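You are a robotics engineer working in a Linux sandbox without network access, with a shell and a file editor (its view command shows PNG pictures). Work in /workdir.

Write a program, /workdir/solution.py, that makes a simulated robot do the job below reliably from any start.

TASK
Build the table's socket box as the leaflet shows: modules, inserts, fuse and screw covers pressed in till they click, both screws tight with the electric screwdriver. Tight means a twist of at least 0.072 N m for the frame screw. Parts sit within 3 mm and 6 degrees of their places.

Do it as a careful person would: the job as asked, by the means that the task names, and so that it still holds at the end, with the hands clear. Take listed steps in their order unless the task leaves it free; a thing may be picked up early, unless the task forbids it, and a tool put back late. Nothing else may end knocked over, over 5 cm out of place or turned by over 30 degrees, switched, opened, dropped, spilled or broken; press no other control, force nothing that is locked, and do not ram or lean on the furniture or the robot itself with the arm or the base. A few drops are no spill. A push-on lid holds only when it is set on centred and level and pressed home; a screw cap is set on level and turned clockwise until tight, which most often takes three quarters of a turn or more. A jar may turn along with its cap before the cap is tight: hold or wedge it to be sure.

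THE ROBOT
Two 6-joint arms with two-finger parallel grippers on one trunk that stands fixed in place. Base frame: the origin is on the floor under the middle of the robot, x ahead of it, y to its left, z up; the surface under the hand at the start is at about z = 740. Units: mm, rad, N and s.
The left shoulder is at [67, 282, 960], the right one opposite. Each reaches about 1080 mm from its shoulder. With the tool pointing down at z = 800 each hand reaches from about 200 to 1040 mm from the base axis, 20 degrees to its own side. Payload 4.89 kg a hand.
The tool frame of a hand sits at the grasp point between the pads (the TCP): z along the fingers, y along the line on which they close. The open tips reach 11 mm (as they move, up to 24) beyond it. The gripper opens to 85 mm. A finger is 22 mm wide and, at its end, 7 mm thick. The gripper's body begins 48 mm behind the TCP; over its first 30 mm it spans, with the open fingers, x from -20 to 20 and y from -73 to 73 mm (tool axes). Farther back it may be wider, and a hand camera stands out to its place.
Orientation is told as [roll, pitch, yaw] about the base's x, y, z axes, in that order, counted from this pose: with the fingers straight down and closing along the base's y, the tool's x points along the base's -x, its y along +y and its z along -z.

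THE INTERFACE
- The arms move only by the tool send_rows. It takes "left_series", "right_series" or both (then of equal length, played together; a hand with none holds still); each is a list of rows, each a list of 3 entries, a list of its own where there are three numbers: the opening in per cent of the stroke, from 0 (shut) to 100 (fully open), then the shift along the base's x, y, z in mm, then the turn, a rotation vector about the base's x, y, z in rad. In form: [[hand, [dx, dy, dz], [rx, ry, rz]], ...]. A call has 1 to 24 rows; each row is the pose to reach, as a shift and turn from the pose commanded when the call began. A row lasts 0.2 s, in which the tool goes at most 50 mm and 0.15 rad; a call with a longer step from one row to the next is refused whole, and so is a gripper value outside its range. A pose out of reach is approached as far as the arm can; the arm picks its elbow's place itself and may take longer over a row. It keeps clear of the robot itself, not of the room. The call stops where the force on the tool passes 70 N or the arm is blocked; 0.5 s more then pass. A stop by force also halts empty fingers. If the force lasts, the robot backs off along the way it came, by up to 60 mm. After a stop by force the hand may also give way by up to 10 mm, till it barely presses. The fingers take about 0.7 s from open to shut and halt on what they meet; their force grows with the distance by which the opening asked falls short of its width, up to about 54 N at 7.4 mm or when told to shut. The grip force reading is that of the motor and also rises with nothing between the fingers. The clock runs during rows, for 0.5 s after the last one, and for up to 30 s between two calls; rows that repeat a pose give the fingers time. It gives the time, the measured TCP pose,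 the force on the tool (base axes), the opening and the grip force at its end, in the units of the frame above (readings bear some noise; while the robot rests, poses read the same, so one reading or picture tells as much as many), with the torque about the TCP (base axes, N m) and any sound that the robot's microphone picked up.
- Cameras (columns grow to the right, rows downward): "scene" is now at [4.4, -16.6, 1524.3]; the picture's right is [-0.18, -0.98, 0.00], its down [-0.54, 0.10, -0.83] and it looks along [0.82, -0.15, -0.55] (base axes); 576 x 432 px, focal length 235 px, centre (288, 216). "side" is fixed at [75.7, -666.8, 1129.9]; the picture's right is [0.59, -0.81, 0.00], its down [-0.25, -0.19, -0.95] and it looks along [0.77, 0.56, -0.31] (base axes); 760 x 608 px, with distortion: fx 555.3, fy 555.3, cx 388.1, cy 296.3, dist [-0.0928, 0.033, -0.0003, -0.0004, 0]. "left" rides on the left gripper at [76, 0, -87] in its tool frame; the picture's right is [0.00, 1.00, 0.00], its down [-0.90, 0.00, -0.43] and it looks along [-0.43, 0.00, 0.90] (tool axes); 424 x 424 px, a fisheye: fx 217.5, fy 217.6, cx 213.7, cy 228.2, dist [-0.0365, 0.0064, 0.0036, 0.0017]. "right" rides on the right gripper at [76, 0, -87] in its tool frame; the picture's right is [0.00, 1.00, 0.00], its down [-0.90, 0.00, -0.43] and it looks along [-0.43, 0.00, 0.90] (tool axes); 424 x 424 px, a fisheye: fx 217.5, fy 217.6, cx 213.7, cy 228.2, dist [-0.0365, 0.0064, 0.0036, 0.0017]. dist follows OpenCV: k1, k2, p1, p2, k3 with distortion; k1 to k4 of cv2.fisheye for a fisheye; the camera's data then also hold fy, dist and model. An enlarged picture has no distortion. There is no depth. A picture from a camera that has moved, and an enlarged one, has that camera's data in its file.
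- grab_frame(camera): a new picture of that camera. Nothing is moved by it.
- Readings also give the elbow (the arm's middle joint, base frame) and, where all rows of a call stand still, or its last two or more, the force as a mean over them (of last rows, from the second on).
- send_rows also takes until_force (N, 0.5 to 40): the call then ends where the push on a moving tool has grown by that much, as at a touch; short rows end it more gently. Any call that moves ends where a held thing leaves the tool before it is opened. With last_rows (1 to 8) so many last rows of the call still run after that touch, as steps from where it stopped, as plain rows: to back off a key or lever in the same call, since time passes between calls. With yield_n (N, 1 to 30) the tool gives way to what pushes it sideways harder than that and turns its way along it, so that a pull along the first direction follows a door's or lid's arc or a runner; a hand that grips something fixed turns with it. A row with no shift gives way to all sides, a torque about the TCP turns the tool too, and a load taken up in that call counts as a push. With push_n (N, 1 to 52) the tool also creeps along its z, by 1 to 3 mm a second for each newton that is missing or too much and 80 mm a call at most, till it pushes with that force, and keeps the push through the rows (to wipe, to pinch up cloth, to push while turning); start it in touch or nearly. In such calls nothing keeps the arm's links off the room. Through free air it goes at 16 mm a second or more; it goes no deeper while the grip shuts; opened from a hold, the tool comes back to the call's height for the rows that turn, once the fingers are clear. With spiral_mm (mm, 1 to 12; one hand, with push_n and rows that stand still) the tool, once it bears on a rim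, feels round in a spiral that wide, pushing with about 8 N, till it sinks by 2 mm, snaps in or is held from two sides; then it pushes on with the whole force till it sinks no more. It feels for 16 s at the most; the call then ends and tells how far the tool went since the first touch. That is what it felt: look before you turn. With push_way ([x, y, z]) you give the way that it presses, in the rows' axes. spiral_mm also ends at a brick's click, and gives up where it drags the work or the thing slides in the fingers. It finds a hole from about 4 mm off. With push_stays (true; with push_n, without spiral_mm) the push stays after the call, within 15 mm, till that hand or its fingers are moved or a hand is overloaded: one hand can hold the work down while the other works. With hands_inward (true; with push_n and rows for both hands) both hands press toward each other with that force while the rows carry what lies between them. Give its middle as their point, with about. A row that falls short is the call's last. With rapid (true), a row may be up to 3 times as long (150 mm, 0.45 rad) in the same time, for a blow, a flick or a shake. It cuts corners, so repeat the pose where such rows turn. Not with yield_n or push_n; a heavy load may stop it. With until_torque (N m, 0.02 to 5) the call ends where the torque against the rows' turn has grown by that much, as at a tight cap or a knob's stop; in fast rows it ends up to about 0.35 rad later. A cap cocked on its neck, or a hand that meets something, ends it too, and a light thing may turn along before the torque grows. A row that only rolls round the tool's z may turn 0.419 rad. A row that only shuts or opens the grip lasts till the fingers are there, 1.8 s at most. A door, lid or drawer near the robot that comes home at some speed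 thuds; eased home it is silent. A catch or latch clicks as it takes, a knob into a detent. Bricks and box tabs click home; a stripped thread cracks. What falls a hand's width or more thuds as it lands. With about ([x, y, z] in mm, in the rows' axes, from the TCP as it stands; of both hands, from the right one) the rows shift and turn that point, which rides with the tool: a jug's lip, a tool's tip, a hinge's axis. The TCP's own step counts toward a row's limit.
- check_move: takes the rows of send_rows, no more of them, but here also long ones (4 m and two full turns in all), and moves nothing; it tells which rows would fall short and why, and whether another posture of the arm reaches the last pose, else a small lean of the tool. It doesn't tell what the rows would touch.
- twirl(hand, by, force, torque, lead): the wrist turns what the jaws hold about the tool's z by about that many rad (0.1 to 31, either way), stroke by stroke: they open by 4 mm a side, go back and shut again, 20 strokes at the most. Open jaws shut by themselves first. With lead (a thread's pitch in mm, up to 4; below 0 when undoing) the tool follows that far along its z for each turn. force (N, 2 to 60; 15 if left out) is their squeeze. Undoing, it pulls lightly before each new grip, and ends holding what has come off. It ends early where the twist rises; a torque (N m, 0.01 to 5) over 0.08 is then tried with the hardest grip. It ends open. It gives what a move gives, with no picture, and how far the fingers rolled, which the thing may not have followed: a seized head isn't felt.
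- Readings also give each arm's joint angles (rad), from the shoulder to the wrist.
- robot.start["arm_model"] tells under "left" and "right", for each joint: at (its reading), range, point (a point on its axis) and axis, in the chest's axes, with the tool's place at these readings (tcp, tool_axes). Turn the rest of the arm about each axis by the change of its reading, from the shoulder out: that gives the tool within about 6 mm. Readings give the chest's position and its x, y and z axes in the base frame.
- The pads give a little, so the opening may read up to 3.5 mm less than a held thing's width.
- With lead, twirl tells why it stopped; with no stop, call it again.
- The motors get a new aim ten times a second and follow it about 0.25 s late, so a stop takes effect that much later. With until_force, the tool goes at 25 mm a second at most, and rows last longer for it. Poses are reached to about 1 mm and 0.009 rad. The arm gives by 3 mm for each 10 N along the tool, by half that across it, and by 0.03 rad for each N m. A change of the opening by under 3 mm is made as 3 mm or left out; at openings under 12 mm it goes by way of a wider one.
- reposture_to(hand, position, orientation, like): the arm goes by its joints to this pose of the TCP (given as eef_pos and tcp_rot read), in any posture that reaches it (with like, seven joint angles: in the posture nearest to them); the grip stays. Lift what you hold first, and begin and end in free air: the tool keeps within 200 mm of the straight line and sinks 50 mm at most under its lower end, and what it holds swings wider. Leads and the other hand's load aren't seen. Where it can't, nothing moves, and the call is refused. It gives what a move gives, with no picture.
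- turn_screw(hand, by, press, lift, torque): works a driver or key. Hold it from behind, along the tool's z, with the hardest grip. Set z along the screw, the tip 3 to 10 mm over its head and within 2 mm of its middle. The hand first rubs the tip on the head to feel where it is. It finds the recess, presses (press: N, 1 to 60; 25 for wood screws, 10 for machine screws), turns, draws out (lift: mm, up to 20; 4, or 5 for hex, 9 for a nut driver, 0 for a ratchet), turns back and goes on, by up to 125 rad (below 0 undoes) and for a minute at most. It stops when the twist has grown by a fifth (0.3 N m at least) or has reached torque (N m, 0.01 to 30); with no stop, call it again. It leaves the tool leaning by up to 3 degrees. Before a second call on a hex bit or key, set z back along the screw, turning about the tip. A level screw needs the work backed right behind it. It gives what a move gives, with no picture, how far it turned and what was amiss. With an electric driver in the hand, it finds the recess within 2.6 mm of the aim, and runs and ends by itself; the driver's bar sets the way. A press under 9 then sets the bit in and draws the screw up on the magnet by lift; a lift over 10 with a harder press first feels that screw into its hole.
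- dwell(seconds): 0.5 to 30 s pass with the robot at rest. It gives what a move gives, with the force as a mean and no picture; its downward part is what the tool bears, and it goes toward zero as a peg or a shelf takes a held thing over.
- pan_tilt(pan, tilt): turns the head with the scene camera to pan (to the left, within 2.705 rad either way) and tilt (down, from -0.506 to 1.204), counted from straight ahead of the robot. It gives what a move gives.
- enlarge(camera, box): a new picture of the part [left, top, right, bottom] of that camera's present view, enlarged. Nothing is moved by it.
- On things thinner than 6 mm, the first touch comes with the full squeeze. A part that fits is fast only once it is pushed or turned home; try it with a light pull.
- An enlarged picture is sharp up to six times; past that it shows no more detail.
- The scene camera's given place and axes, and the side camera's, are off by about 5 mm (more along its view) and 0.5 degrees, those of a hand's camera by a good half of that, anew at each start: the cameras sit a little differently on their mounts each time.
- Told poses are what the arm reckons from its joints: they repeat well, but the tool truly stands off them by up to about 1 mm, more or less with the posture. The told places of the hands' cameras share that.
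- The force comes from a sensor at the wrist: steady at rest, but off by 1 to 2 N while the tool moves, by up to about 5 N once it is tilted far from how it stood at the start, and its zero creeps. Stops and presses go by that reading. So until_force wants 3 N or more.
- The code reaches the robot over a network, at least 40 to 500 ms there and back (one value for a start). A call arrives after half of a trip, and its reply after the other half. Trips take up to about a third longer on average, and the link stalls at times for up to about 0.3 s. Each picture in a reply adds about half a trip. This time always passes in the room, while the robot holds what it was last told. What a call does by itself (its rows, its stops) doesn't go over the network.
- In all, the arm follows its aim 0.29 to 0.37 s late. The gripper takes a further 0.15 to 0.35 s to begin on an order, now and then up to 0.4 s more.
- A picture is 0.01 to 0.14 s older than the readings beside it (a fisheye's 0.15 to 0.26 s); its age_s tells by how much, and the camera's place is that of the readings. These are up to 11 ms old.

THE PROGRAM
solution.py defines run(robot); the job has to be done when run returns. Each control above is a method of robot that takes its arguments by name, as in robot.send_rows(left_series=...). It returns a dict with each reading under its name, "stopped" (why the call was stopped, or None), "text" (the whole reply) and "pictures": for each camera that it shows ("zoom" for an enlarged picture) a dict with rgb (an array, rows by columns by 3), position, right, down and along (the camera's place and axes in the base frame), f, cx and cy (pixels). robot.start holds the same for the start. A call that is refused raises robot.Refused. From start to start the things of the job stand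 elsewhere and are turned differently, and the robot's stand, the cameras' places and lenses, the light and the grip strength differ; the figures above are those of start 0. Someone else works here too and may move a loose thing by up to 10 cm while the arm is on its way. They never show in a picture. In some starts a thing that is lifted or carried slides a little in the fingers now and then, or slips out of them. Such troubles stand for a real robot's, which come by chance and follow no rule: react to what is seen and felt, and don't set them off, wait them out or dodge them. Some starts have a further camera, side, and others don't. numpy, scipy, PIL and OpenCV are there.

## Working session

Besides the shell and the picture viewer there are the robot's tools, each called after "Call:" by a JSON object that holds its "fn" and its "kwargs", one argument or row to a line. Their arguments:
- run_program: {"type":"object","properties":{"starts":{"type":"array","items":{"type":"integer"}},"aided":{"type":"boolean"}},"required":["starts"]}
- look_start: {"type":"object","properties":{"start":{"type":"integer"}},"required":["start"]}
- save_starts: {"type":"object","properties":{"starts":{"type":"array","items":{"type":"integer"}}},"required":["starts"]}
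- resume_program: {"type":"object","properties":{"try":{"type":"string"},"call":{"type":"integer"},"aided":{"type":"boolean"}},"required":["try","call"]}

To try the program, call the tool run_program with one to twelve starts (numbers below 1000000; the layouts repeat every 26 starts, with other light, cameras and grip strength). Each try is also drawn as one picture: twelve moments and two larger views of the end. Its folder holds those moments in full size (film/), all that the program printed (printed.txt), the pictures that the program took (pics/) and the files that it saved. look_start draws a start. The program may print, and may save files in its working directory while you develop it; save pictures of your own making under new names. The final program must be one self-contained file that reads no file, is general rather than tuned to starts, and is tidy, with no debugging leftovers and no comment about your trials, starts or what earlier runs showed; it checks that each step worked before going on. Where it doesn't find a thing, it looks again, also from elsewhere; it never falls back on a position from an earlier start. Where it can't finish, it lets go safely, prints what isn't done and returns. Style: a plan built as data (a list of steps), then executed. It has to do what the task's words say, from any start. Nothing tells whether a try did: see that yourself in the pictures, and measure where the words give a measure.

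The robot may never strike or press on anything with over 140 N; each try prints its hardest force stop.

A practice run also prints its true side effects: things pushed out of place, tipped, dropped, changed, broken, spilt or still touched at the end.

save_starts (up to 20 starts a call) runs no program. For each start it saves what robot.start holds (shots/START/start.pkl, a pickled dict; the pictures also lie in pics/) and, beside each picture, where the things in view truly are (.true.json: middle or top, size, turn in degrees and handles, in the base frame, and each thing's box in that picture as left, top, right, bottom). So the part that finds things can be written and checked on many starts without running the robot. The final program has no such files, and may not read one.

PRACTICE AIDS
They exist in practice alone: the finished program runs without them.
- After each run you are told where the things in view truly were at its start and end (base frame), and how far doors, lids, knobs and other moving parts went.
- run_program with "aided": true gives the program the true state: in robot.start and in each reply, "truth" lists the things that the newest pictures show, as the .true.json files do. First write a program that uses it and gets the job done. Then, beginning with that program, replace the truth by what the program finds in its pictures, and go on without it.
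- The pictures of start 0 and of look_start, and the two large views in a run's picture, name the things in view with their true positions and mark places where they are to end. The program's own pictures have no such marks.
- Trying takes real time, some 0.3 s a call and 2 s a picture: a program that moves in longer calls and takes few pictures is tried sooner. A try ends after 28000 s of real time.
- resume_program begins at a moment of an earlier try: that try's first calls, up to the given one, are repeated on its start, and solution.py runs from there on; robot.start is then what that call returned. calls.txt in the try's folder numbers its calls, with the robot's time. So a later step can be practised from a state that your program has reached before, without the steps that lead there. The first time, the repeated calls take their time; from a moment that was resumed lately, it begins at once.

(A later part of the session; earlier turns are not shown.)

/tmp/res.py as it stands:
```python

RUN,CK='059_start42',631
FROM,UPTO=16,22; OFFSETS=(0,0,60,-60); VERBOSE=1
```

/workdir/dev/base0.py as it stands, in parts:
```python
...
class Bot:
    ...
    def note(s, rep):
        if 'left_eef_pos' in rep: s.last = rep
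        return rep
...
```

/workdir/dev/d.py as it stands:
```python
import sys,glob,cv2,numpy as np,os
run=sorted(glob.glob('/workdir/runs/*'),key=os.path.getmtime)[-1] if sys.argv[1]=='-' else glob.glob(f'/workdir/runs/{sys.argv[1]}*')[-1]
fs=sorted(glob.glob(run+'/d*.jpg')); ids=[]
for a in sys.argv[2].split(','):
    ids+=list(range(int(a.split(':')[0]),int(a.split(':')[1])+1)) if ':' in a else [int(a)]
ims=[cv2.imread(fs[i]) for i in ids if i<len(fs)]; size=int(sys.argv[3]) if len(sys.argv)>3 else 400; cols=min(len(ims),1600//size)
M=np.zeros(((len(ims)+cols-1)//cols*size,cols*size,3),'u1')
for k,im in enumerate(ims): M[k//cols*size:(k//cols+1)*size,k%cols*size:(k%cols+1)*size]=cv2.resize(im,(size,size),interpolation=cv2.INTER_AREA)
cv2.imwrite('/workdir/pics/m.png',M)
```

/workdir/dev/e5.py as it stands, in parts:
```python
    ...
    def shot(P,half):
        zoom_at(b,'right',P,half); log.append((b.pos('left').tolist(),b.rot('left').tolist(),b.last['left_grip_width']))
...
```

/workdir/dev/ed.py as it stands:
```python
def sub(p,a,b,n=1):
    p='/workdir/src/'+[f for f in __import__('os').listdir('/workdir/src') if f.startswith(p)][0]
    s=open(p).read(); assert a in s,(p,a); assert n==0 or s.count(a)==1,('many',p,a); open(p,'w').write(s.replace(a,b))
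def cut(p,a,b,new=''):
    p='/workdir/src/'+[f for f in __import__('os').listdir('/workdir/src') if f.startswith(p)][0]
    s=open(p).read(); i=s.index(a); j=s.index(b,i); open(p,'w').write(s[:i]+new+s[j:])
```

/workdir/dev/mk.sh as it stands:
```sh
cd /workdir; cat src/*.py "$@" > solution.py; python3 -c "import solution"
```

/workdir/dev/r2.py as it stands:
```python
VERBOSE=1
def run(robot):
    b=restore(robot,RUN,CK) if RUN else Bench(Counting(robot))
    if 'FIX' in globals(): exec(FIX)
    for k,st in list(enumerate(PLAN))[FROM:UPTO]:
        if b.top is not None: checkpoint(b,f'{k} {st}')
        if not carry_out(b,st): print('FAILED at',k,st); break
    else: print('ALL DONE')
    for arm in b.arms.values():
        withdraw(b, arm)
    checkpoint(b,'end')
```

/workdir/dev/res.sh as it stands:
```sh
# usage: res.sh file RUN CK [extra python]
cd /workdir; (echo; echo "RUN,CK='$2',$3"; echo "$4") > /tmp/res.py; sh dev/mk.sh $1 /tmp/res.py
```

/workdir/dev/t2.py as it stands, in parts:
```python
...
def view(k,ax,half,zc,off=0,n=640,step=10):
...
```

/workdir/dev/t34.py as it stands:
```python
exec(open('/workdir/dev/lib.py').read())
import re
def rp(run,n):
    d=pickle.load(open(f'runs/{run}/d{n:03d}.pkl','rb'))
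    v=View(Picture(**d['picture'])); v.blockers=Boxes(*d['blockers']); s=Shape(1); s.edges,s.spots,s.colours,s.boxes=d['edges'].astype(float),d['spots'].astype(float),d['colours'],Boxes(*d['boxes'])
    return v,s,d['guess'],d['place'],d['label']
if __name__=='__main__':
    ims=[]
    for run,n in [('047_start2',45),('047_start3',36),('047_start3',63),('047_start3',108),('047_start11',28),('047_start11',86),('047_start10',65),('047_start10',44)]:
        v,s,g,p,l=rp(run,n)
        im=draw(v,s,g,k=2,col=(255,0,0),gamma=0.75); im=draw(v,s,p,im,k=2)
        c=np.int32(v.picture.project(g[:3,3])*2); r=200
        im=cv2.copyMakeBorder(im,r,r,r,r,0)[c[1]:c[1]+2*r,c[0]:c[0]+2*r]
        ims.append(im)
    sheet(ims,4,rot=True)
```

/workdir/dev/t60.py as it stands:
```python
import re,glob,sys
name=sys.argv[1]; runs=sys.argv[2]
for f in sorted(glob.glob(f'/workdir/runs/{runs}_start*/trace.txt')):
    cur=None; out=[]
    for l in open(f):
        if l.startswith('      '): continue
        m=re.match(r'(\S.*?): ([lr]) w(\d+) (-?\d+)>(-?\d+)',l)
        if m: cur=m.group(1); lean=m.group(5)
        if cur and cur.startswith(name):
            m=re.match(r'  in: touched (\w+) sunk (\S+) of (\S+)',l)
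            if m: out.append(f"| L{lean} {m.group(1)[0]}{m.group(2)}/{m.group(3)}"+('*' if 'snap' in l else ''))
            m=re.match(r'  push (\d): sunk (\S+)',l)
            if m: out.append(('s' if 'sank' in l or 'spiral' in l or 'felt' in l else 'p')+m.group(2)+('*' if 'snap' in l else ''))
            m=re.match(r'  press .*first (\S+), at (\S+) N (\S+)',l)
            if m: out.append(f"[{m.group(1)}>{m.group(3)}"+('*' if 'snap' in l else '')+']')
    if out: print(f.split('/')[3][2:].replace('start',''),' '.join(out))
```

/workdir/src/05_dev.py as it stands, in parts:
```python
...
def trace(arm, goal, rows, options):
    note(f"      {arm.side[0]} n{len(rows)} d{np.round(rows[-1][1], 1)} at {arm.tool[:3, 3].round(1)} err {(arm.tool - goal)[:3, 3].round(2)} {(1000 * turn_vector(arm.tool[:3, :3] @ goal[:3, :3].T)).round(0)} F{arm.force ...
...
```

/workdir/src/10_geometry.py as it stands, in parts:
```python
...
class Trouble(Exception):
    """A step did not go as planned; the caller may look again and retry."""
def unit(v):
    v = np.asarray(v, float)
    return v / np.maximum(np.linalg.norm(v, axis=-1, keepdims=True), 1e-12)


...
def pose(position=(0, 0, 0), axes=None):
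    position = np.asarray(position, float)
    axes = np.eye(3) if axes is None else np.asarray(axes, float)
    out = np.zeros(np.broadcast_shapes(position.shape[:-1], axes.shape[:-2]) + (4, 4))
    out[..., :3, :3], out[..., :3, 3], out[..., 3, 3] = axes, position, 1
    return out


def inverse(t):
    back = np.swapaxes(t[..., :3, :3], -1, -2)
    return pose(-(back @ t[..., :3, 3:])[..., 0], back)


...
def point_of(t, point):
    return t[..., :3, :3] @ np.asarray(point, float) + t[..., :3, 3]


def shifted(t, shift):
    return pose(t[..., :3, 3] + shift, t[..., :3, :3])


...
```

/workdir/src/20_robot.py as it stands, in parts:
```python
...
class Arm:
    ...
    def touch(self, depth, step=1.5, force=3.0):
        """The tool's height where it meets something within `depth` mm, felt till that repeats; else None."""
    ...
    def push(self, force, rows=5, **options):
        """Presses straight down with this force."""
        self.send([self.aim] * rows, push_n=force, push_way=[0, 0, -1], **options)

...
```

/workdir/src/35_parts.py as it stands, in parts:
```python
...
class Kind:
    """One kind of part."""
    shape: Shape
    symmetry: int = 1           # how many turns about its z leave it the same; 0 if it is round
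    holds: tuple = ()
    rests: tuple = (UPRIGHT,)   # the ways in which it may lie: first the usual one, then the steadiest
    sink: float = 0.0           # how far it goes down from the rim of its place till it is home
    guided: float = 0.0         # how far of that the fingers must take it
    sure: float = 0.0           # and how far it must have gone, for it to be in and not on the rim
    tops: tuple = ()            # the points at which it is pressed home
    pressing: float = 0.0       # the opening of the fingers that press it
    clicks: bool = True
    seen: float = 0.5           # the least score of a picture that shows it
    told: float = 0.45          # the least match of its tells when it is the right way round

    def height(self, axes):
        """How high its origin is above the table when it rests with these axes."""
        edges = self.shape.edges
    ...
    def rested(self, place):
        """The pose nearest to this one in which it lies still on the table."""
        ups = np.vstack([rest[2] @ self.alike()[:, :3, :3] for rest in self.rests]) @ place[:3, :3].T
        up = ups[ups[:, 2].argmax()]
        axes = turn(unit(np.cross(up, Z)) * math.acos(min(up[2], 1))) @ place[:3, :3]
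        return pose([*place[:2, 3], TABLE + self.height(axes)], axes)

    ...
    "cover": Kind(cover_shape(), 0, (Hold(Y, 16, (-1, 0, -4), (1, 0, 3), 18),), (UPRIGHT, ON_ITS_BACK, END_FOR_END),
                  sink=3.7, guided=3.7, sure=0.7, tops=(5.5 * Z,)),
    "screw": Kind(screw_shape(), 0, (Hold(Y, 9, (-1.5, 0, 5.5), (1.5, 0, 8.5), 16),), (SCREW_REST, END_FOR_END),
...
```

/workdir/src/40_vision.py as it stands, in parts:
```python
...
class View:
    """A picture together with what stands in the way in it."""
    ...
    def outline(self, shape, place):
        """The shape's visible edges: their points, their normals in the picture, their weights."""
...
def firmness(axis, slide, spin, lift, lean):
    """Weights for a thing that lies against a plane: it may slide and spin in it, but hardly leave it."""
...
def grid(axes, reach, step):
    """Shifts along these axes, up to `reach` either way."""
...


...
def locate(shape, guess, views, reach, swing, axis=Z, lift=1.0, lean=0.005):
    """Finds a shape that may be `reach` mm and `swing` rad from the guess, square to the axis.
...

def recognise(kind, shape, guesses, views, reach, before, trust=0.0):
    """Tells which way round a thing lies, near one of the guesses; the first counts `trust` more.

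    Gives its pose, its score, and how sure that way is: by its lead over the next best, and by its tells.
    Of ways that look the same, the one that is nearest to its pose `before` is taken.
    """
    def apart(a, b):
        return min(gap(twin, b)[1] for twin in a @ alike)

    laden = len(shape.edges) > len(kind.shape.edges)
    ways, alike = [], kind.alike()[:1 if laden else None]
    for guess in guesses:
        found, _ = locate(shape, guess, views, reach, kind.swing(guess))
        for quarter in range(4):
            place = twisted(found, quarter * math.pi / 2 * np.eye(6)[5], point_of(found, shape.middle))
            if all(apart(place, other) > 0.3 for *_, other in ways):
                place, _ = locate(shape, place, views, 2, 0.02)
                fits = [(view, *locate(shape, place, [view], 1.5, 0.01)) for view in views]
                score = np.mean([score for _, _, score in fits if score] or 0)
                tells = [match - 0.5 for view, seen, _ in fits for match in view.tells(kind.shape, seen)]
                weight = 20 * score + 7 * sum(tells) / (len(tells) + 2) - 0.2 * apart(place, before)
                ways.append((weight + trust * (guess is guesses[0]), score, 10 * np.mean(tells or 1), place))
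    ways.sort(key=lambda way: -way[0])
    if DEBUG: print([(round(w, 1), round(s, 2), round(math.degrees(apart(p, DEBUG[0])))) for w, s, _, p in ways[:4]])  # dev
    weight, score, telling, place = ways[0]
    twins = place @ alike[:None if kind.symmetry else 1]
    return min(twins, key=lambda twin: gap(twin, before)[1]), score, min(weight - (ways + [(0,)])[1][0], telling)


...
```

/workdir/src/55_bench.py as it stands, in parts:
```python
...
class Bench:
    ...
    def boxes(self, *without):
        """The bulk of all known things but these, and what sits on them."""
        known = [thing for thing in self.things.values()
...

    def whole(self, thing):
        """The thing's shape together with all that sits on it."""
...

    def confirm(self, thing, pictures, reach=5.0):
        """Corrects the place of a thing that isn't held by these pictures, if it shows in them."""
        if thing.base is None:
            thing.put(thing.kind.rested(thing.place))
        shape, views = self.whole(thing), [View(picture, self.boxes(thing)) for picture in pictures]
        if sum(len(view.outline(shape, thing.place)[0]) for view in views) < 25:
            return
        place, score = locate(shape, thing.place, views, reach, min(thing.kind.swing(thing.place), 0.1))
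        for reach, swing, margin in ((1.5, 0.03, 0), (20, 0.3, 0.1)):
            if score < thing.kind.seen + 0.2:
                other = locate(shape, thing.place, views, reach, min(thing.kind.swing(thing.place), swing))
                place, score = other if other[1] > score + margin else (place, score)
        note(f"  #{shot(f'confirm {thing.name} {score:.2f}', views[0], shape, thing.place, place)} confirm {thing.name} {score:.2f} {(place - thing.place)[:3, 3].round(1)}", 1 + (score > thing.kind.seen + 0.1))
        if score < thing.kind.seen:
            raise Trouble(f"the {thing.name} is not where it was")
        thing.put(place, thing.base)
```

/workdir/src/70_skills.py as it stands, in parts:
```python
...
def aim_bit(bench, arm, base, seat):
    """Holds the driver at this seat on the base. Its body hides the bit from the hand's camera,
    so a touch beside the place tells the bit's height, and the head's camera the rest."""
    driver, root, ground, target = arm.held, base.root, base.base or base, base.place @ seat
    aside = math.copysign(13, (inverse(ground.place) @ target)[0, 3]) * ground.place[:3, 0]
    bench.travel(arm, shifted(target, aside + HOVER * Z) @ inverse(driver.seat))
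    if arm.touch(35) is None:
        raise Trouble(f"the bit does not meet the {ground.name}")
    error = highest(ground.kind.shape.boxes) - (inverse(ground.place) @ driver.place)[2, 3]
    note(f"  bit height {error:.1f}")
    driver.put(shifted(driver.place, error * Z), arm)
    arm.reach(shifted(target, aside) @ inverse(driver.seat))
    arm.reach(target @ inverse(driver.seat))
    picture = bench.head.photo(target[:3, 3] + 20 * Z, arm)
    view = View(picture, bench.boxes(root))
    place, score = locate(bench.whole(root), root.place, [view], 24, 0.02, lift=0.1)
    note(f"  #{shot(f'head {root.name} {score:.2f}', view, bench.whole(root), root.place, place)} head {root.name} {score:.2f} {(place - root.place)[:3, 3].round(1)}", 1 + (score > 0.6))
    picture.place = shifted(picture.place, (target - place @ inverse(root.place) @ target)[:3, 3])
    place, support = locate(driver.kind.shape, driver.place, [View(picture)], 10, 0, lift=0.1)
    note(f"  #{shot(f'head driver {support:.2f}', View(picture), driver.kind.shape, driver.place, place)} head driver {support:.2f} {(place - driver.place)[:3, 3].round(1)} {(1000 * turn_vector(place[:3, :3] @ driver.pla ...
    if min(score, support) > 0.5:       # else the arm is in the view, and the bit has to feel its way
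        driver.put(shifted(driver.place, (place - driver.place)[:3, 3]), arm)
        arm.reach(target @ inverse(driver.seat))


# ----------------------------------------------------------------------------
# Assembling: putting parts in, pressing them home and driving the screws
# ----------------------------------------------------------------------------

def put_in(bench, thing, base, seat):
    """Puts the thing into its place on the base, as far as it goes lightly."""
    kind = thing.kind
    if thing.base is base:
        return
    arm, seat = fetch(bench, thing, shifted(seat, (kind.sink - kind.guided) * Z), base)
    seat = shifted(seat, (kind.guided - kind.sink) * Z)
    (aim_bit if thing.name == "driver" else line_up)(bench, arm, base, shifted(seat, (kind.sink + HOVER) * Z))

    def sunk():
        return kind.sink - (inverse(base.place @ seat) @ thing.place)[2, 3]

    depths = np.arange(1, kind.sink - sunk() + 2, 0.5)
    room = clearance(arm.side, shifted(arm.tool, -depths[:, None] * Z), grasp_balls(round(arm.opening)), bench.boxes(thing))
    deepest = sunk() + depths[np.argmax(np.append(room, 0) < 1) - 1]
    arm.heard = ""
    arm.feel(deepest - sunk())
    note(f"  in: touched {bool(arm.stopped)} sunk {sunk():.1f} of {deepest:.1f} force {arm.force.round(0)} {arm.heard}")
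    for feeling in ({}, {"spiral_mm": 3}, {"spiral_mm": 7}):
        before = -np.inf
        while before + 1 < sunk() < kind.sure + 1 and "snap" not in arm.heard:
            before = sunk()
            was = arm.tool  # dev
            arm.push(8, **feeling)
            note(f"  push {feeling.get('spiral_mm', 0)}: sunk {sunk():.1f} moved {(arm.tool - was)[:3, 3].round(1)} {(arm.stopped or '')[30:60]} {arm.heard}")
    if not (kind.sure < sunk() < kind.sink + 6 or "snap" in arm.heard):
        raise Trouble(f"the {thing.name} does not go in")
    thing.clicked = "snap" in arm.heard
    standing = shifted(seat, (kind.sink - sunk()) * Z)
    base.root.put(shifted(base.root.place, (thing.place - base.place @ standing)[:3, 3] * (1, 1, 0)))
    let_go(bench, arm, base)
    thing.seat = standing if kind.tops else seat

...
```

Call:
{"fn": "resume_program", "kwargs": {
  "try": "runs/060_start42",
  "call": 800,
  "aided": true
}}

```text
start 42: the program ran to its end; ended at 1615 s after 7 calls; force stops 0; side effects: none; picture: runs/062_start42/film.png
truly, at the start (base frame, mm): socket box housing middle [843.0, -102.0, 760.0], turned -86.0 degrees; power inlet middle [763.0, -486.0, 753.0], turned -158.0 degrees; cable grommet middle [942.0, -210.0, 753.0], turned 34.0 degrees; trim frame middle [716.0, -77.0, 745.0], turned -90.0 degrees; switch module middle [756.0, 157.0, 763.0], turned 3.0 degrees; mains module middle [945.0, 123.0, 762.0], turned -150.0 degrees; mains module middle [1000.0, -73.0, 762.0], turned 65.0 degrees; charger module middle [682.0, 280.0, 762.0], turned -159.0 degrees; grey jack carrier middle [770.0, 313.0, 762.0], turned -140.0 degrees; beige jack carrier middle [845.0, 156.0, 762.0], turned -143.0 degrees;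 blue network insert middle [653.0, -171.0, 747.0], turned 46.0 degrees; yellow network insert middle [832.0, -562.0, 747.0], turned 144.0 degrees; purple video insert middle [700.0, -288.0, 747.0], turned 148.0 degrees; green audio insert middle [767.0, -389.0, 747.0], turned -81.0 degrees; fuse carrier middle [697.0, -532.0, 746.0], turned 153.0 degrees; frame screw middle [696.0, -452.0, 744.0], turned 159.0 degrees
truly, at the end (base frame, mm): socket box housing middle [845.0, -102.0, 760.0], turned -87.0 degrees; power inlet middle [836.0, 70.0, 767.0], turned 93.0 degrees; cable grommet middle [855.0, -276.0, 767.0], turned -87.0 degrees; trim frame middle [845.0, -102.0, 785.0], turned -87.0 degrees; switch module middle [838.0, 20.0, 772.0], turned -87.0 degrees; mains module middle [841.0, -29.0, 770.0], turned 93.0 degrees; mains module middle [844.0, -78.0, 770.0], turned 93.0 degrees; charger module middle [846.0, -127.0, 770.0], turned 93.0 degrees; grey jack carrier middle [849.0, -176.0, 770.0], turned -87.0 degrees; beige jack carrier middle [852.0, -225.0, 770.0], turned -87.0 degrees; blue network insert middle [848.0, -165.0, 782.0], turned 93.0 degrees; yellow network insert middle [850.0, -186.0, 782.0], turned -88.0 degrees; purple video insert middle [851.0, -214.0, 782.0], turned -88.0 degrees; green audio insert middle [852.0, -235.0, 782.0], turned -85.0 degrees; fuse carrier middle [839.0, 9.0, 784.0], turned -147.0 degrees; frame screw middle [836.0, 52.0, 785.0], turned 38.0 degrees

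right_joint angles: [0.335, 1.159, 0.0, 0.623, 1.857, 1.321, 1.859]
right_elbow: [425.2, -285.1, 1130.0]
right joints allow a turn about the tool's z of: [1.047, -4.887]
chest position: [0.0, 0.1, 960.0]
chest axes: [[1.0, 0.0, 0.0], [0.0, 1.0, 0.0], [0.0, 0.0, 1.0]]
head pan, tilt: [-0.079, 0.773]

right_joint angles: [0.335, 1.145, 0.0, 0.604, 1.822, 1.321, 1.859]
right_elbow: [423.1, -286.0, 1136.0]
right joints allow a turn about the tool's z of: [1.047, -4.887]
chest position: [0.0, 0.1, 960.0]
chest axes: [[1.0, 0.0, 0.0], [0.0, 1.0, 0.0], [0.0, 0.0, 1.0]]
head pan, tilt: [-0.079, 0.773]
```

```bash
cd /workdir && ls runs | tail -3; cp $(ls -d runs/06*_start42 | tail -1)/rel.png pics/m.png
```

```text
060_start42
061_start42
062_start42
```

View /workdir/pics/m.png

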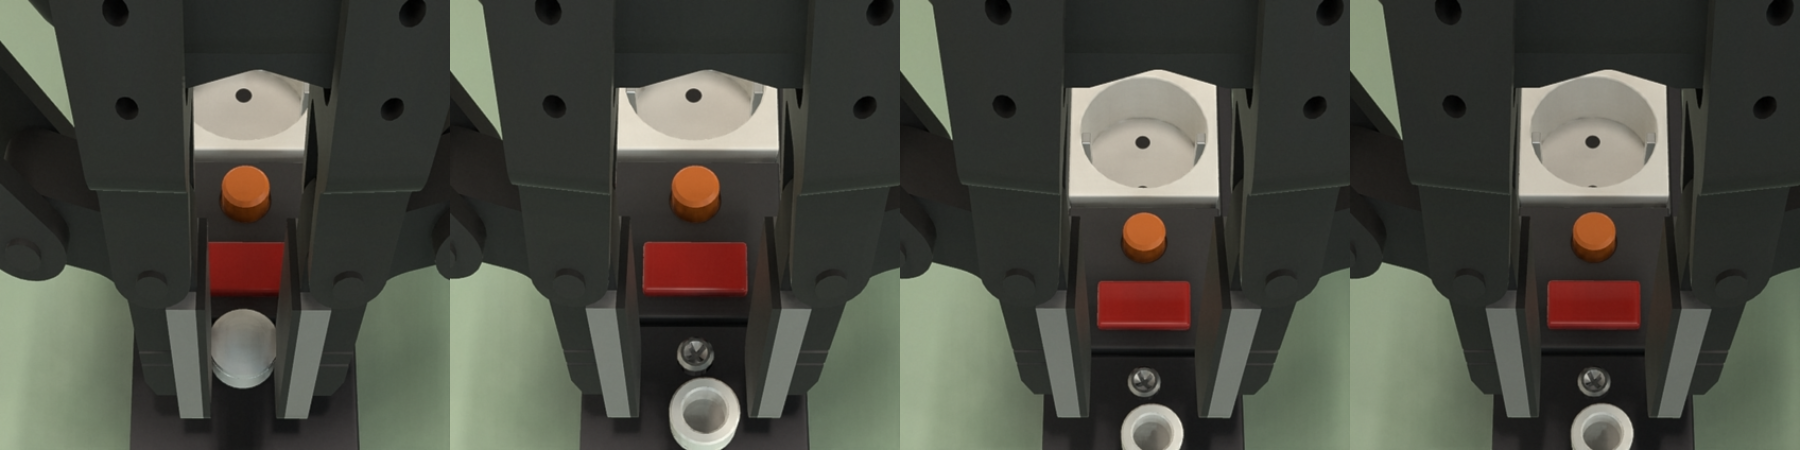

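```bash
cd /workdir && sed -n '/^cover 2: r w16/,$p' runs/060_start42/trace.txt | cut -c1-200 | sed -n '/in: touched/,$p' | head -24; python3 dev/t60.py cover '05[89]'
```

```text
  in: touched True sunk -0.4 of 4.7 force [-0. -1.  2.] 
      r n5 d[0. 0. 0.] at [ 853.9 -259.9  820.1] err [0.1 0.  0. ] [ 0.  0. -0.] F[-2. -1.  7.] w16.0 {'push_n': 8, 'push_way': [0, 0, -1]}  
  push 0: sunk -0.4 moved [0.1 0.  0. ]  
      r n5 d[0. 0. 0.] at [ 851.6 -261.6  817.3] err [-2.3 -1.7 -2.8] [ 11. -22.  -2.] F[-1.  0.  3.] w16.0 {'push_n': 8, 'push_way': [0, 0, -1], 'spiral_mm': 3} stopped in row 5 (right hand): it sank
  push 3: sunk 2.4 moved [-2.3 -1.7 -2.8]  it sank and bears again, or i 
      r n1 d[0. 0. 0.] at [ 851.6 -261.5  817.3] err [0.  0.1 0. ] [-0. -0.  0.] F[ 0. -0.  1.] w24.5   
      r n3 d[ 0.   0.  19.1] at [ 851.6 -261.4  836.2] err [ 0.    0.15 -0.17] [-0. -0.  0.] F[-0. -1.  1.] w24.8   
      r n1 d[0. 0. 0.] at [ 851.6 -261.3  836.2] err [ 0.    0.2  -0.11] [-0. -0.  0.] F[-0. -0.  1.] w0.0   
      r n1 d[ 0.2  3.  -6.7] at [ 851.9 -258.1  829.4] err [ 0.09  0.35 -0.19] [ 5. -1.  0.] F[-0. -0.  1.] w0.0   
      r n1 d[-0.  -0.1  0. ] at [ 851.9 -258.3  829.4] err [ 0.09  0.15 -0.19] [ 5. -1.  0.] F[-0. -1.  2.] w0.0 {'until_force': 9}  
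      r n9 d[  0.    0.  -11.3] at [ 851.8 -258.3  826. ] err [-0.02  0.13  7.77] [ 4. -1.  0.] F[-1. -0.  2.] w0.0 {'until_force': 4.0} stopped in row 6 (right hand): the force on the tool changed by
      r n5 d[0. 0. 0.] at [ 852.1 -257.9  824.7] err [ 0.3  0.4 -1.3] [-2. -2. -0.] F[-5. -0. 19.] w0.0 {'push_n': 20, 'push_way': [0, 0, -1]}  ['heard: snap']
  press right lean 0: first 1.7, at 20 N 0.4 [-5. -0. 19.] heard: snap
      r n2 d[-0.3 -0.6  4.9] at [ 852.2 -257.8  824.8] err [ 0.39  0.65 -4.79] [-2.  4.  0.] F[-2.  1. 10.] w0.0   
      r n2 d[-0.4 -0.7  4.8] at [ 850.9 -259.9  825.2] err [-0.91 -1.45 -4.39] [-2. -2.  0.] F[0. 0. 2.] w0.0   
      r n2 d[0.9 1.4 4.4] at [ 852.  -258.7  829.4] err [ 0.19 -0.25 -0.19] [-2. -2.  0.] F[0. 0. 1.] w0.0   
      r n4 d[ 0.  0. 30.] at [ 852.5 -258.6  860. ] err [ 0.6  -0.02  0.5 ] [-1. -1.  0.] F[-1. -0.  1.] w0.0   
      r n15 d[-392.1 -191.4  190.3] at [ 459.7 -449.6 1049.6] err [-0.3  0.4 -0.4] [-5.  0.  0.] F[-1. -0.  1.] w0.0   
      l n2 d[0. 0. 0.] at [ 460.1  449.5 1049.8] err [ 0.03 -0.6  -0.1 ] [-0. -1. -0.] F[-0. -1. -1.] w0.0   
ck 971 end
8_26 | L15 T-0.4/4.3 p-0.4 p2.3 [1.6>-0.1*] | L0 T-0.8/4.5 p-0.8 s2.8* [0.9>0.5]
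8_28 | L0 T1.5/4.6 [2.1>0.4*] | L15 T1.7/4.4 [1.8>-0.3*]
8_30 | L0 T-0.7/4.8 p-0.7 s2.0 [1.6>0.1*] | L15 T0.2/4.6 p0.3 s2.7 [0.3>-1.2*]
8_33 | L0 T-1.8/4.8 p-1.7 s0.6 s0.8 [2.1>1.0*] | L0 T-0.6/4.4 p-0.6 s2.6* [1.0>0.3*]
8_35 | L0 T2.5/4.9 [1.4>-0.3*] | L0 T2.0/4.1 [2.2>0.5*]
8_36 | L30 T-1.5/4.0 p-1.6 p1.3 [-0.0>-1.9*] | L0 T2.0/5.5 [1.1>-0.7*]
8_37 | L15 T-0.6/4.4 p-0.5 p2.3 [1.4>-0.4*] | L0 T1.6/4.9 [2.2>0.5*]
8_38 | L0 T2.1/4.3 [1.1>-0.7*] | L30 T-0.3/3.9 p-0.2 s3.5* [-0.8>-1.2]
8_44 | L15 T0.7/4.4 p0.8 [-6.1>-6.1] | L0 T-0.4/5.2 p-0.4 s3.6* [-0.1>-0.5] | L0 T-1.4/4.7 p-1.4 s1.5 [2.3>0.8*]
8_45 | L0 T1.8/4.4 [1.5>-0.2*] | L30 T3.0/3.6 [1.6>-0.1*]
8_48 | L0 T1.9/4.4 [2.2>0.6*] | L30 T-0.6/4.2 p-0.6 s2.2 [1.6>-0.1*]
8_50 | L0 T-0.3/4.2 p-0.3 s2.3 [0.9>-0.7*] | L30 F2.8/3.6 [0.8>-0.8*]
9_27 | L15 T-0.3/4.9 p-0.3 s2.5 [0.9>-0.8*] | L30 T-2.2/3.8 p0.8 p1.8* [1.4>1.0]
9_29 | L0 T0.1/4.6 p0.1 s2.8 [0.9>-0.6*] | L0 T1.8/4.5 [1.9>0.1*]
9_31 | L0 T1.9/5.2 [1.4>-0.3*] | L15 T1.8/5.2 [-0.7>-2.2*]
9_32 | L30 F2.5/3.7 [1.3>0.4*] | L0 T-0.4/5.0 p-0.3 s3.5* [0.2>-0.2]
9_34 | L15 T1.7/4.7 [1.4>-0.2*] | L0 T2.4/5.0 [1.4>0.6*]
9_39 | L0 T1.5/4.3 p3.5 [1.7>0.2*] | L0 T1.6/5.1 p1.7 [1.2>-0.3*]
9_41 | L0 T-1.5/4.6 p-1.5 p1.4 p1.2 [1.9>0.8*] | L15 T2.8/4.4 [0.8>0.1*]
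9_43 | L0 T2.0/4.5 [1.1>-0.4*] | L30 T0.5/4.0 p0.6 s0.4 | L0 T-1.0/5.4 p1.7 p1.8 [2.0>0.5*]
9_46 | L0 T-1.3/4.7 p-1.3 s1.2 s1.2 [2.6>1.4*] | L15 T0.7/4.9 p0.7 s3.4 [-0.9>-1.9*]
9_47 | L0 T2.5/3.8 [1.5>-0.5*] | L30 T3.0/4.1 [0.3>-1.4*]
```

```bash
cd /workdir && cat > /tmp/e.py <<'EOF'
exec(open('/workdir/dev/ed.py').read())
sub('35', '''    sure: float = 0.0           # and how far it must have gone, for it to be in and not on the rim
''', '''    sure: float = math.inf      # how far it must have gone to be let go; a cover would spring off unless it has clicked
    push: float = 8.0           # how hard the fingers push it after they have felt for its place
''')
sub('35', 'sink=3.7, guided=3.7, sure=0.7,', 'sink=3.7, guided=3.7, push=20,')
cut('70', '    for feeling in ({}, ', '            note(f"  push', '''    for force, feeling in ((8, {}), (kind.push, {"spiral_mm": 3}), (kind.push, {"spiral_mm": 7})):
        before = -np.inf
        while before + 1 < sunk() < kind.sure + 1 and "snap" not in arm.heard:
            before = sunk()
            was = arm.tool  # dev
            arm.push(force, **feeling)
''')
cut('55', '    def confirm(self', '        note(f"  #{shot(f\'confirm', '''    def confirm(self, thing, pictures, reach=5.0):
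        """Corrects the place of a thing that isn't held by these pictures, if it shows in them."""
        def within(reach, swing):
            return locate(shape, thing.place, views, reach, min(thing.kind.swing(thing.place), swing))

        if thing.base is None:
            thing.put(thing.kind.rested(thing.place))
        shape, views = self.whole(thing), [View(picture, self.boxes(thing)) for picture in pictures]
        if sum(len(view.outline(shape, thing.place)[0]) for view in views) < 25:
            return
        place, score = within(reach, 0.1)
        jump = shape.size < 100 and gap(place, thing.place)[0] > 2.5        # a glint or a shadow may have misled it
        for reach, swing, margin in ((1.5, 0.03, -0.08 * jump), (20, 0.3, 0.1)):
            if score < thing.kind.seen + 0.2 or margin < 0:
                other = within(reach, swing)
                place, score = other if other[1] > score + margin else (place, score)
        if shape.size > 100:
            place = settle(shape, place, thing.place[2, 3], views)
''')
sub('40', '''def recognise(''', '''def settle(shape, place, level, views):
    """The best pose of a long shape that lies near this height; its edges fit nearly as well a little nearer or farther off."""
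    sights, prior = [(view, shape) for view in views], firmness(Z, 3, 0.05, 1, 0.6 / shape.size)
    sight = unit(views[0].outline(shape, place)[0].sum(0) - len(views[0].outline(shape, place)[0]) * views[0].picture.eye)
    fits = [fit(sights, shifted(place, step * sight), prior, expected=pose([*place[:2, 3], level], place[:3, :3]))
            for step in (0, -2.5, 2.5)]
    best, support = max(fits[1:], key=lambda found: found[1])
    return best if support > fits[0][1] + 0.02 else fits[0][0]


def recognise(''')
sub('40', '''    sight = unit(views[0].outline(shape, place)[0].sum(0) - len(views[0].outline(shape, place)[0]) * views[0].picture.eye)
''', '''    sight = unit(sum((view.outline(shape, place)[0] - view.picture.eye).sum(0) for view in views))
''')
EOF
python3 /tmp/e.py && cat > dev/t62.py <<'EOF'
__name__='x'
exec(open('/workdir/dev/t34.py').read())
import time
D=[]
for f in sorted(glob.glob('runs/059_start4[0-3]/trace.txt')):
    run=f.split('/')[1]
    for m in re.finditer(r'#(\d+) confirm (housing|frame|driver) (\S+)',open(f).read()):
        v,s,g,p,l=rp(run,int(m.group(1))); t=time.time()
        q=settle(s,p,g[2,3],[v]); mid=v.outline(s,p)[0].mean(0); d=point_of(q@inverse(p),mid)-mid
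        D.append(np.linalg.norm(d))
        if D[-1]>0.7: print(run,l,m.group(1),d.round(1),(p-g)[:3,3].round(1),round(time.time()-t,2))
print(len(D),np.percentile(D,[50,90]))
EOF
python3 dev/t62.py
```

```text
059_start42 confirm housing 0.71 63 [ 0.1  1.1 -1.9] [-0.5 -0.4 -0.2] 0.15
059_start42 confirm housing 0.68 65 [ 0.1  1.  -1.8] [-0.1 -0.1 -0.3] 0.16
059_start42 confirm housing 0.70 100 [-0.2  1.5 -1.3] [ 0.9 -0.3 -0.6] 0.29
059_start42 confirm housing 0.62 131 [ 1.7  0.7 -1.3] [-1.5 -0.2 -0.9] 0.21
059_start42 confirm housing 0.56 133 [ 3.4  1.3 -2.5] [-2.8 -0.8  0.5] 0.18
059_start42 confirm housing 0.58 135 [ 3.5  1.4 -2.5] [-0.1 -0.1  0.4] 0.21
059_start43 confirm housing 0.76 149 [-0.1  0.5 -1.6] [ 1.7  0.4 -0.8] 0.13
108 [0.04 0.43]
```

```bash
cd /workdir && sh dev/res.sh dev/r2.py 059_start34 905 "FROM,UPTO=19,22; OFFSETS=(0,0,60,-60); VERBOSE=1" && grep '^ck 905' runs/059_start34/trace.txt
```

```text
ck 905 19 put in the driver
```

Call:
{"fn": "resume_program", "kwargs": {
  "try": "runs/059_start34",
  "call": 905,
  "aided": true
}}

```text
start 34: the program ran to its end; ended at 3127 s after 240 calls; force stops 0; side effects: none; picture: runs/063_start34/film.png
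truly, at the start (base frame, mm): socket box housing middle [782.0, 17.0, 760.0], turned 78.0 degrees; power inlet middle [735.0, -316.0, 753.0], turned 14.0 degrees; cable grommet middle [910.0, -397.0, 753.0], turned -100.0 degrees; trim frame middle [655.0, 40.0, 745.0], turned -85.0 degrees; switch module middle [852.0, 258.0, 763.0], turned -145.0 degrees; mains module middle [693.0, 500.0, 762.0], turned 21.0 degrees; mains module middle [870.0, 498.0, 762.0], turned 80.0 degrees; charger module middle [799.0, 396.0, 762.0], turned 11.0 degrees; grey jack carrier middle [925.0, 311.0, 762.0], turned -89.0 degrees; beige jack carrier middle [748.0, 273.0, 762.0], turned -45.0 degrees; blue network insert middle [886.0, -103.0, 747.0], turned -162.0 degrees; yellow network insert middle [760.0, -422.0, 747.0], turned 97.0 degrees; purple video insert middle [674.0, -425.0, 747.0], turned -173.0 degrees; green audio insert middle [769.0, -265.0, 747.0], turned 12.0 degrees; fuse carrier middle [977.0, -184.0, 746.0], turned -165.0 degrees; frame screw middle [959.0, 60.0, 744.0], turned 138.0 degrees
truly, at the end (base frame, mm): socket box housing middle [778.0, 17.0, 760.0], turned 79.0 degrees; power inlet middle [745.0, -153.0, 767.0], turned -101.0 degrees; cable grommet middle [810.0, 187.0, 767.0], turned 79.0 degrees; trim frame middle [778.0, 17.0, 785.0], turned -101.0 degrees; switch module middle [755.0, -104.0, 772.0], turned 79.0 degrees; mains module middle [764.0, -55.0, 770.0], turned -101.0 degrees; mains module middle [773.0, -7.0, 770.0], turned -101.0 degrees; charger module middle [782.0, 41.0, 770.0], turned -101.0 degrees; grey jack carrier middle [792.0, 89.0, 770.0], turned 79.0 degrees; beige jack carrier middle [801.0, 137.0, 770.0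], turned 79.0 degrees; blue network insert middle [790.0, 79.0, 782.0], turned -101.0 degrees; yellow network insert middle [793.0, 99.0, 782.0], turned -100.0 degrees; purple video insert middle [799.0, 127.0, 782.0], turned 81.0 degrees; green audio insert middle [803.0, 147.0, 782.0], turned 80.0 degrees; fuse carrier middle [757.0, -93.0, 784.0], turned 135.0 degrees; frame screw middle [749.0, -136.0, 785.0], turned 70.0 degrees
  push 7: sunk -0.1 moved [ 6.2 -1.3  0.1]  
  bit height -0.2
  #17 head driver 0.64 [0.2 0.  0. ] [-4.  2.  1.]
  in: touched True sunk 0.6 of 67.2 force [ 0. -0. -2.] 
  push 0: sunk 0.7 moved [-0.1  0.5 -0.1]  
  push 3: sunk 0.3 moved [-2.7 -0.1  0.3]  
  push 7: sunk 0.7 moved [ 6.2 -1.  -0.3]  
put in the driver: the driver can't be put down
  bit height -0.1
  #19 head driver 0.63 [0.5 0.2 0. ] [-4.  1.  3.]
  in: touched True sunk 0.3 of 67.3 force [ 0.  1. -2.] 
  push 0: sunk 0.3 moved [-0.3  0.2  0. ]  
  push 3: sunk 0.2 moved [-2.1  0.4  0.1]  
  push 7: sunk 0.4 moved [ 6.1 -1.2 -0.2]  
  bit height 0.0
  #21 head driver 0.63 [-0.4 -0.2  0. ] [-4.  2.  1.]
  in: touched True sunk 0.6 of 67.3 force [ 0.  0. -2.] 
  push 0: sunk 0.5 moved [0.3 0.4 0. ]  
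  push 3: sunk 0.6 moved [-2.4 -0.3 -0.2]  
  push 7: sunk 0.5 moved [ 5.9 -1.8  0.2]  
  bit height -0.0
  #23 head driver 0.65 [1. 0. 0.] [  3.  -1. -38.]
  in: touched True sunk 0.5 of 67.2 force [ 0.  0. -2.] 
  push 0: sunk 0.4 moved [0.1 0.4 0. ]  
  push 3: sunk 0.4 moved [-2.5 -0.1  0.1]  
  push 7: sunk 0.4 moved [ 6.  -1.1  0. ]  
  bit height -0.0
  #25 head driver 0.66 [-0.7  0.2  0. ] [  3.  -1. -30.]
  in: touched True sunk 0.6 of 67.5 force [-0. -0. -2.] 
  push 0: sunk 0.5 moved [-0.1  0.3  0. ]  
  push 3: sunk 0.5 moved [-2.2 -0.3  0. ]  
  push 7: sunk 0.6 moved [ 6.1 -1.6 -0.1]  
put in the driver: the driver can't be put down
FAILED at 19 put in the driver
  bit height 0.2
  #27 head driver 0.64 [-0.   0.3  0. ] [-5.  2.  2.]
  in: touched True sunk 0.4 of 67.2 force [ 0.  0. -2.] 
  push 0: sunk 0.2 moved [0.5 0.5 0. ]  
  push 3: sunk 0.2 moved [-2.9 -0.2  0. ]  
  push 7: sunk 0.1 moved [ 6.  -1.3  0.1]  
  bit height -0.1
  #29 head driver 0.64 [-0.1  0.2  0. ] [-4.  1.  4.]
  in: touched True sunk 0.4 of 67.2 force [ 0.  0. -2.] 
  push 0: sunk 0.4 moved [0.4 0.3 0. ]  
  push 3: sunk 0.2 moved [-2.7 -0.2  0.1]  
  push 7: sunk 0.3 moved [ 5.9 -1.5  0. ]  
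  bit height 0.2
  #31 head driver 0.65 [0.4 0.  0. ] [  2.  -1. -33.]
  in: touched True sunk 0.1 of 67.5 force [-0. -0. -2.] 
  push 0: sunk 0.2 moved [ 0.4  0.8 -0.2]  
  push 3: sunk 0.0 moved [-2.5  0.   0.2]  
  push 7: sunk 0.2 moved [ 6.1 -1.  -0.1]  
  bit height -0.1
  #33 head driver 0.63 [-0.   0.2  0. ] [-4.  2.  2.]
  in: touched True sunk 0.3 of 67.4 force [ 0.  0. -2.] 
  push 0: sunk 0.2 moved [ 0.4 -0.1  0. ]  
  push 3: sunk 0.1 moved [-2.9 -0.1  0.1]  
  push 7: sunk 0.1 moved [ 6.5 -1.3  0. ]
```

```bash
cd /workdir && grep -v '^      ' runs/063_start34/trace.txt | head -30; python3 dev/d.py 063_start34 0,1,2,3,16,17 600; grep -v '^      ' runs/059_start34/trace.txt | sed -n '/^ck 905/,/^ck.*20 fit/p' | grep -v 'push\|held' | cut -c1-150
```

```text
ck 905 19 put in the driver
  bit height -0.6
  #0 head stand 0.75 [ 16.4 -13.   -0. ]
  #1 head driver 0.61 [ 6.9  1.4 -0. ] [  2.  -1. -27.]
  in: touched True sunk 0.2 of 67.2 force [ 0. -0. -2.] 
  push 0: sunk 0.2 moved [0.3 0.3 0. ]  
  push 3: sunk 0.4 moved [-2.5  0.1 -0.2]  
  push 7: sunk 0.2 moved [ 5.8 -1.7  0.2]  
  bit height -0.2
  #2 head stand 0.74 [ 16.1 -13.1  -0. ]
  #3 head driver 0.63 [0.2 0.4 0. ] [-4.  2.  6.]
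  in: touched True sunk 0.2 of 67.2 force [ 0.  0. -2.] 
  push 0: sunk 0.3 moved [ 0.3  0.4 -0.1]  
  push 3: sunk 0.7 moved [-2.7  0.5 -0.4]  
  push 7: sunk 0.5 moved [ 5.6 -2.   0.2]  
  bit height -0.1
  #4 head stand 0.74 [ 16.1 -13.2  -0. ]
  #5 head driver 0.62 [-0.  0.  0.] [  3.  -1. -27.]
  in: touched True sunk 0.8 of 67.2 force [ 0. -0. -2.] 
  push 0: sunk 0.7 moved [0.2 0.2 0. ]  
  push 3: sunk 0.6 moved [-1.9  0.   0.1]  
  push 7: sunk 0.7 moved [ 5.  -1.3 -0.1]  
  bit height 0.0
  #6 head stand 0.75 [ 16.  -13.3  -0. ]
  #7 head driver 0.64 [ 0.6 -0.2  0. ] [-4.  1.  4.]
  in: touched True sunk 0.8 of 67.3 force [ 1.  0. -2.] 
  push 0: sunk 0.8 moved [-0.2  0.2  0. ]  
  push 3: sunk 0.5 moved [-3.   0.1  0.2]  
  push 7: sunk 0.8 moved [ 6.  -0.7 -0.2]  
  bit height 0.4
ck 905 19 put in the driver
  bit height -0.5
  #145 head stand 0.75 [ 16.2 -13.   -0. ]
  #146 head driver 0.62 [7.  1.7 0. ] [-4.  2.  7.]
  in: touched True sunk 0.2 of 67.3 force [ 0.  0. -2.] 
  bit height -0.2
  #147 head stand 0.74 [ 16.1 -13.   -0. ]
  #148 head driver 0.62 [-0.4 -0.1  0. ] [-4.  1.  3.]
  in: touched True sunk 0.3 of 67.4 force [-0. -0. -2.] 
  bit height -0.1
  #149 head stand 0.75 [ 16.2 -13.1  -0. ]
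  #150 head driver 0.63 [ 0.2  0.2 -0. ] [  3.  -1. -28.]
  in: touched True sunk 0.6 of 67.3 force [-0. -0. -2.] 
  bit height -0.1
  #151 head stand 0.75 [ 16.1 -13.2  -0. ]
  #152 head driver 0.62 [ 0.  -0.2  0. ] [-5.  2.  9.]
  in: touched True sunk 0.5 of 67.2 force [ 0. -0. -2.] 
  bit height 0.2
  #153 head stand 0.74 [ 16.1 -13.2  -0. ]
  #154 head driver 0.62 [-0.7  0.6  0. ] [-4.  1.  2.]
  in: touched True sunk 0.4 of 67.4 force [ 0.  0. -1.] 
  bit height -0.1
  #155 head stand 0.75 [ 16.1 -13.3  -0. ]
  #156 head driver 0.63 [ 0.7 -0.1  0. ] [-4.  2.  4.]
  in: touched True sunk 0.5 of 67.1 force [ 0.  0. -1.] 
  bit height 0.0
  #157 head stand 0.75 [ 16.  -13.3  -0. ]
  #158 head driver 0.60 [ 0.6 -0.2  0. ] [-4.  1.  1.]
  in: touched True sunk 0.4 of 67.4 force [ 0.  0. -2.] 
  bit height 0.1
  #159 head stand 0.73 [ 16.  -13.4  -0. ]
  #160 head driver 0.61 [-0.8  0.5  0. ] [-4.  1.  4.]
  in: touched True sunk 0.2 of 67.2 force [ 0.  1. -2.] 
ck 1036 20 fit in the cover 1
```

View /workdir/pics/m.png

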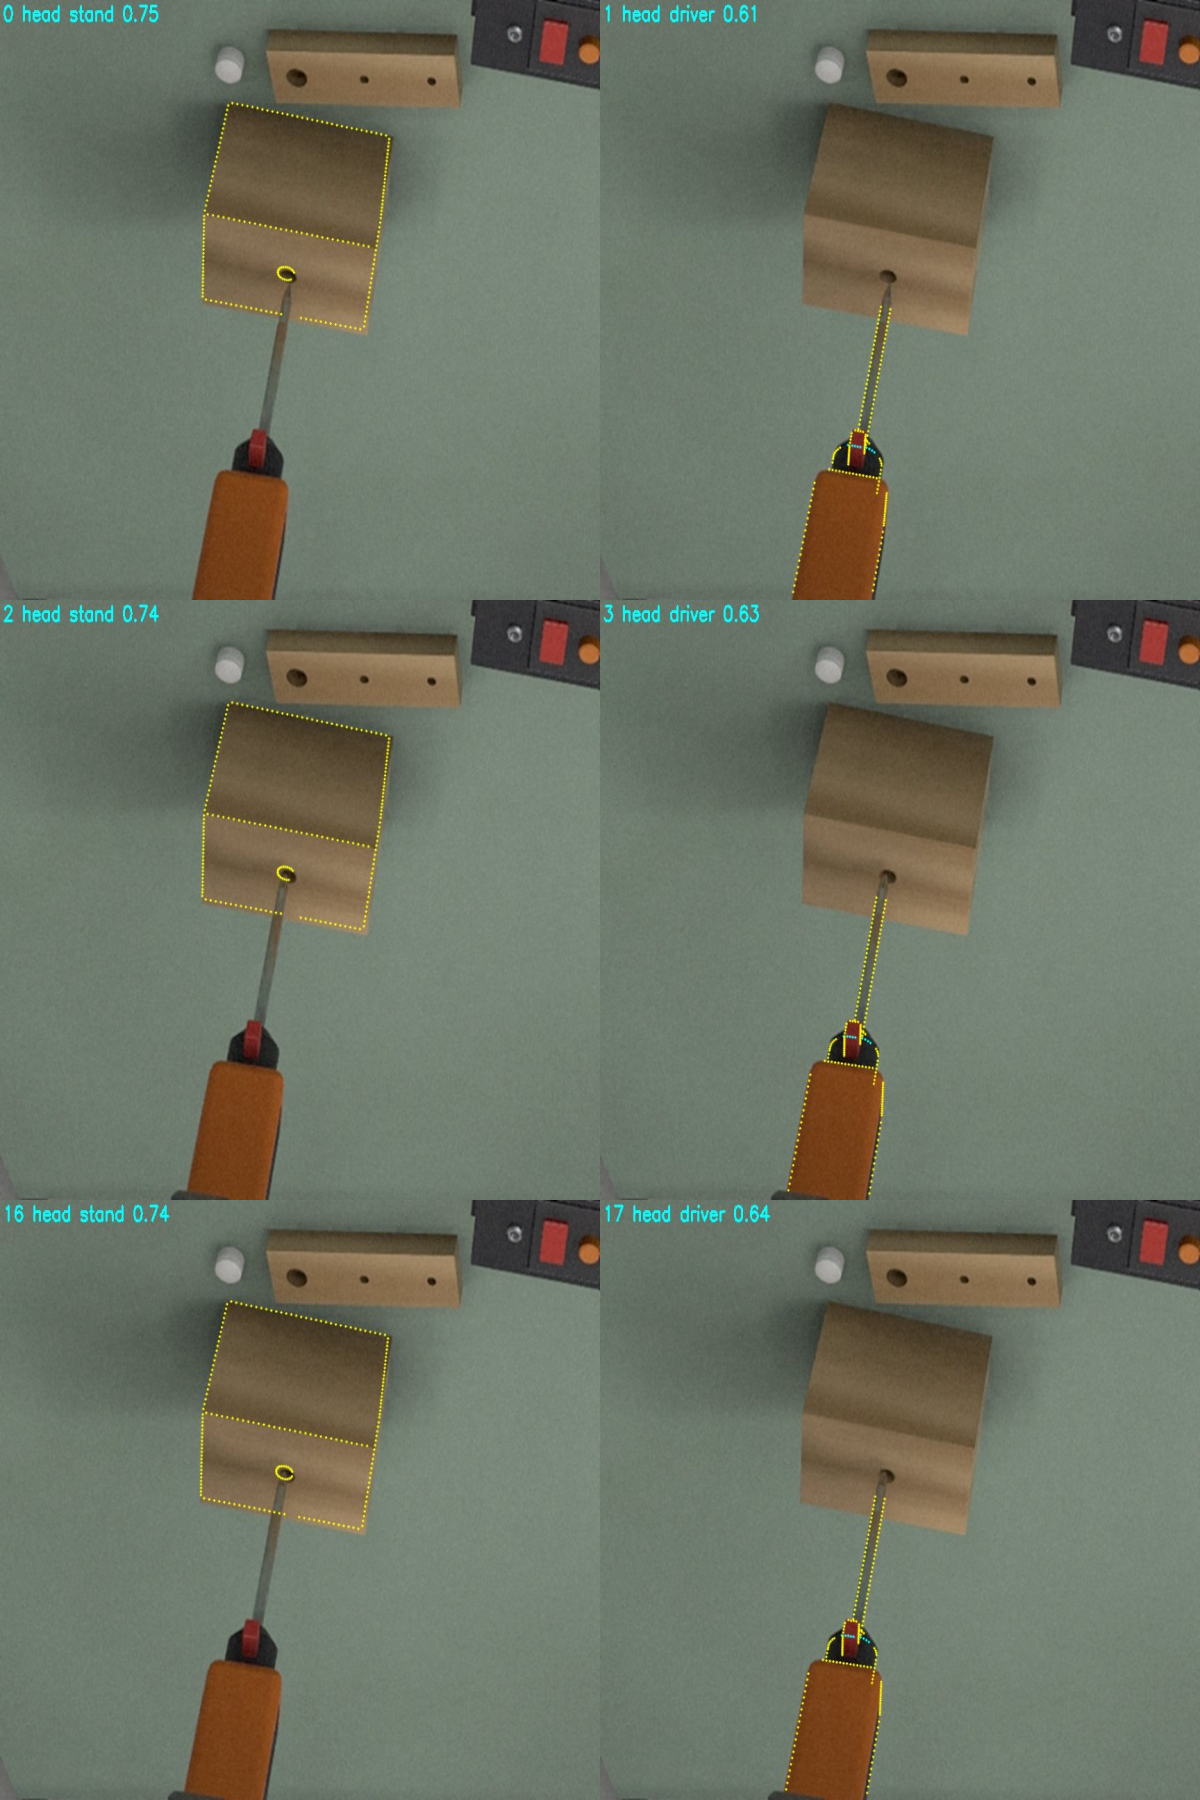

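```bash
cd /workdir && cat > /tmp/e.py <<'EOF'
exec(open('/workdir/dev/ed.py').read())
sub('70', '''        arm.reach(target @ inverse(driver.seat))


# ---''', '''        arm.reach(target @ inverse(driver.seat))


def find_hole(bench, arm, stand, seat):
    """Dips the driver's bit into the hole in its stand, trying spot after spot round this seat."""
    aim_bit(bench, arm, stand, seat)
    start = arm.aim
    for nudge in sorted(grid([X, Y], 10, 5), key=lambda nudge: np.linalg.norm(nudge * (1, 1.3, 0))):
        arm.reach(shifted(start, nudge))
        met = arm.touch(HOVER + 4)
        note(f"  hole {nudge[:2]} {met and round(start[2, 3] - HOVER - met, 1)}")
        if met is None or met < start[2, 3] - HOVER - 2.5:
            return
    raise Trouble("the bit does not find the hole in its stand")


# ---''')
sub('70', '(aim_bit if thing.name == "driver" else line_up)', '(find_hole if thing.name == "driver" else line_up)')
sub('70', '{"spiral_mm": 7}', '{"spiral_mm": 6}')
EOF
python3 /tmp/e.py && sh dev/res.sh dev/r2.py 059_start34 905 "FROM,UPTO=19,22; OFFSETS=(0,); VERBOSE=1"
```

```text
(no output)
```

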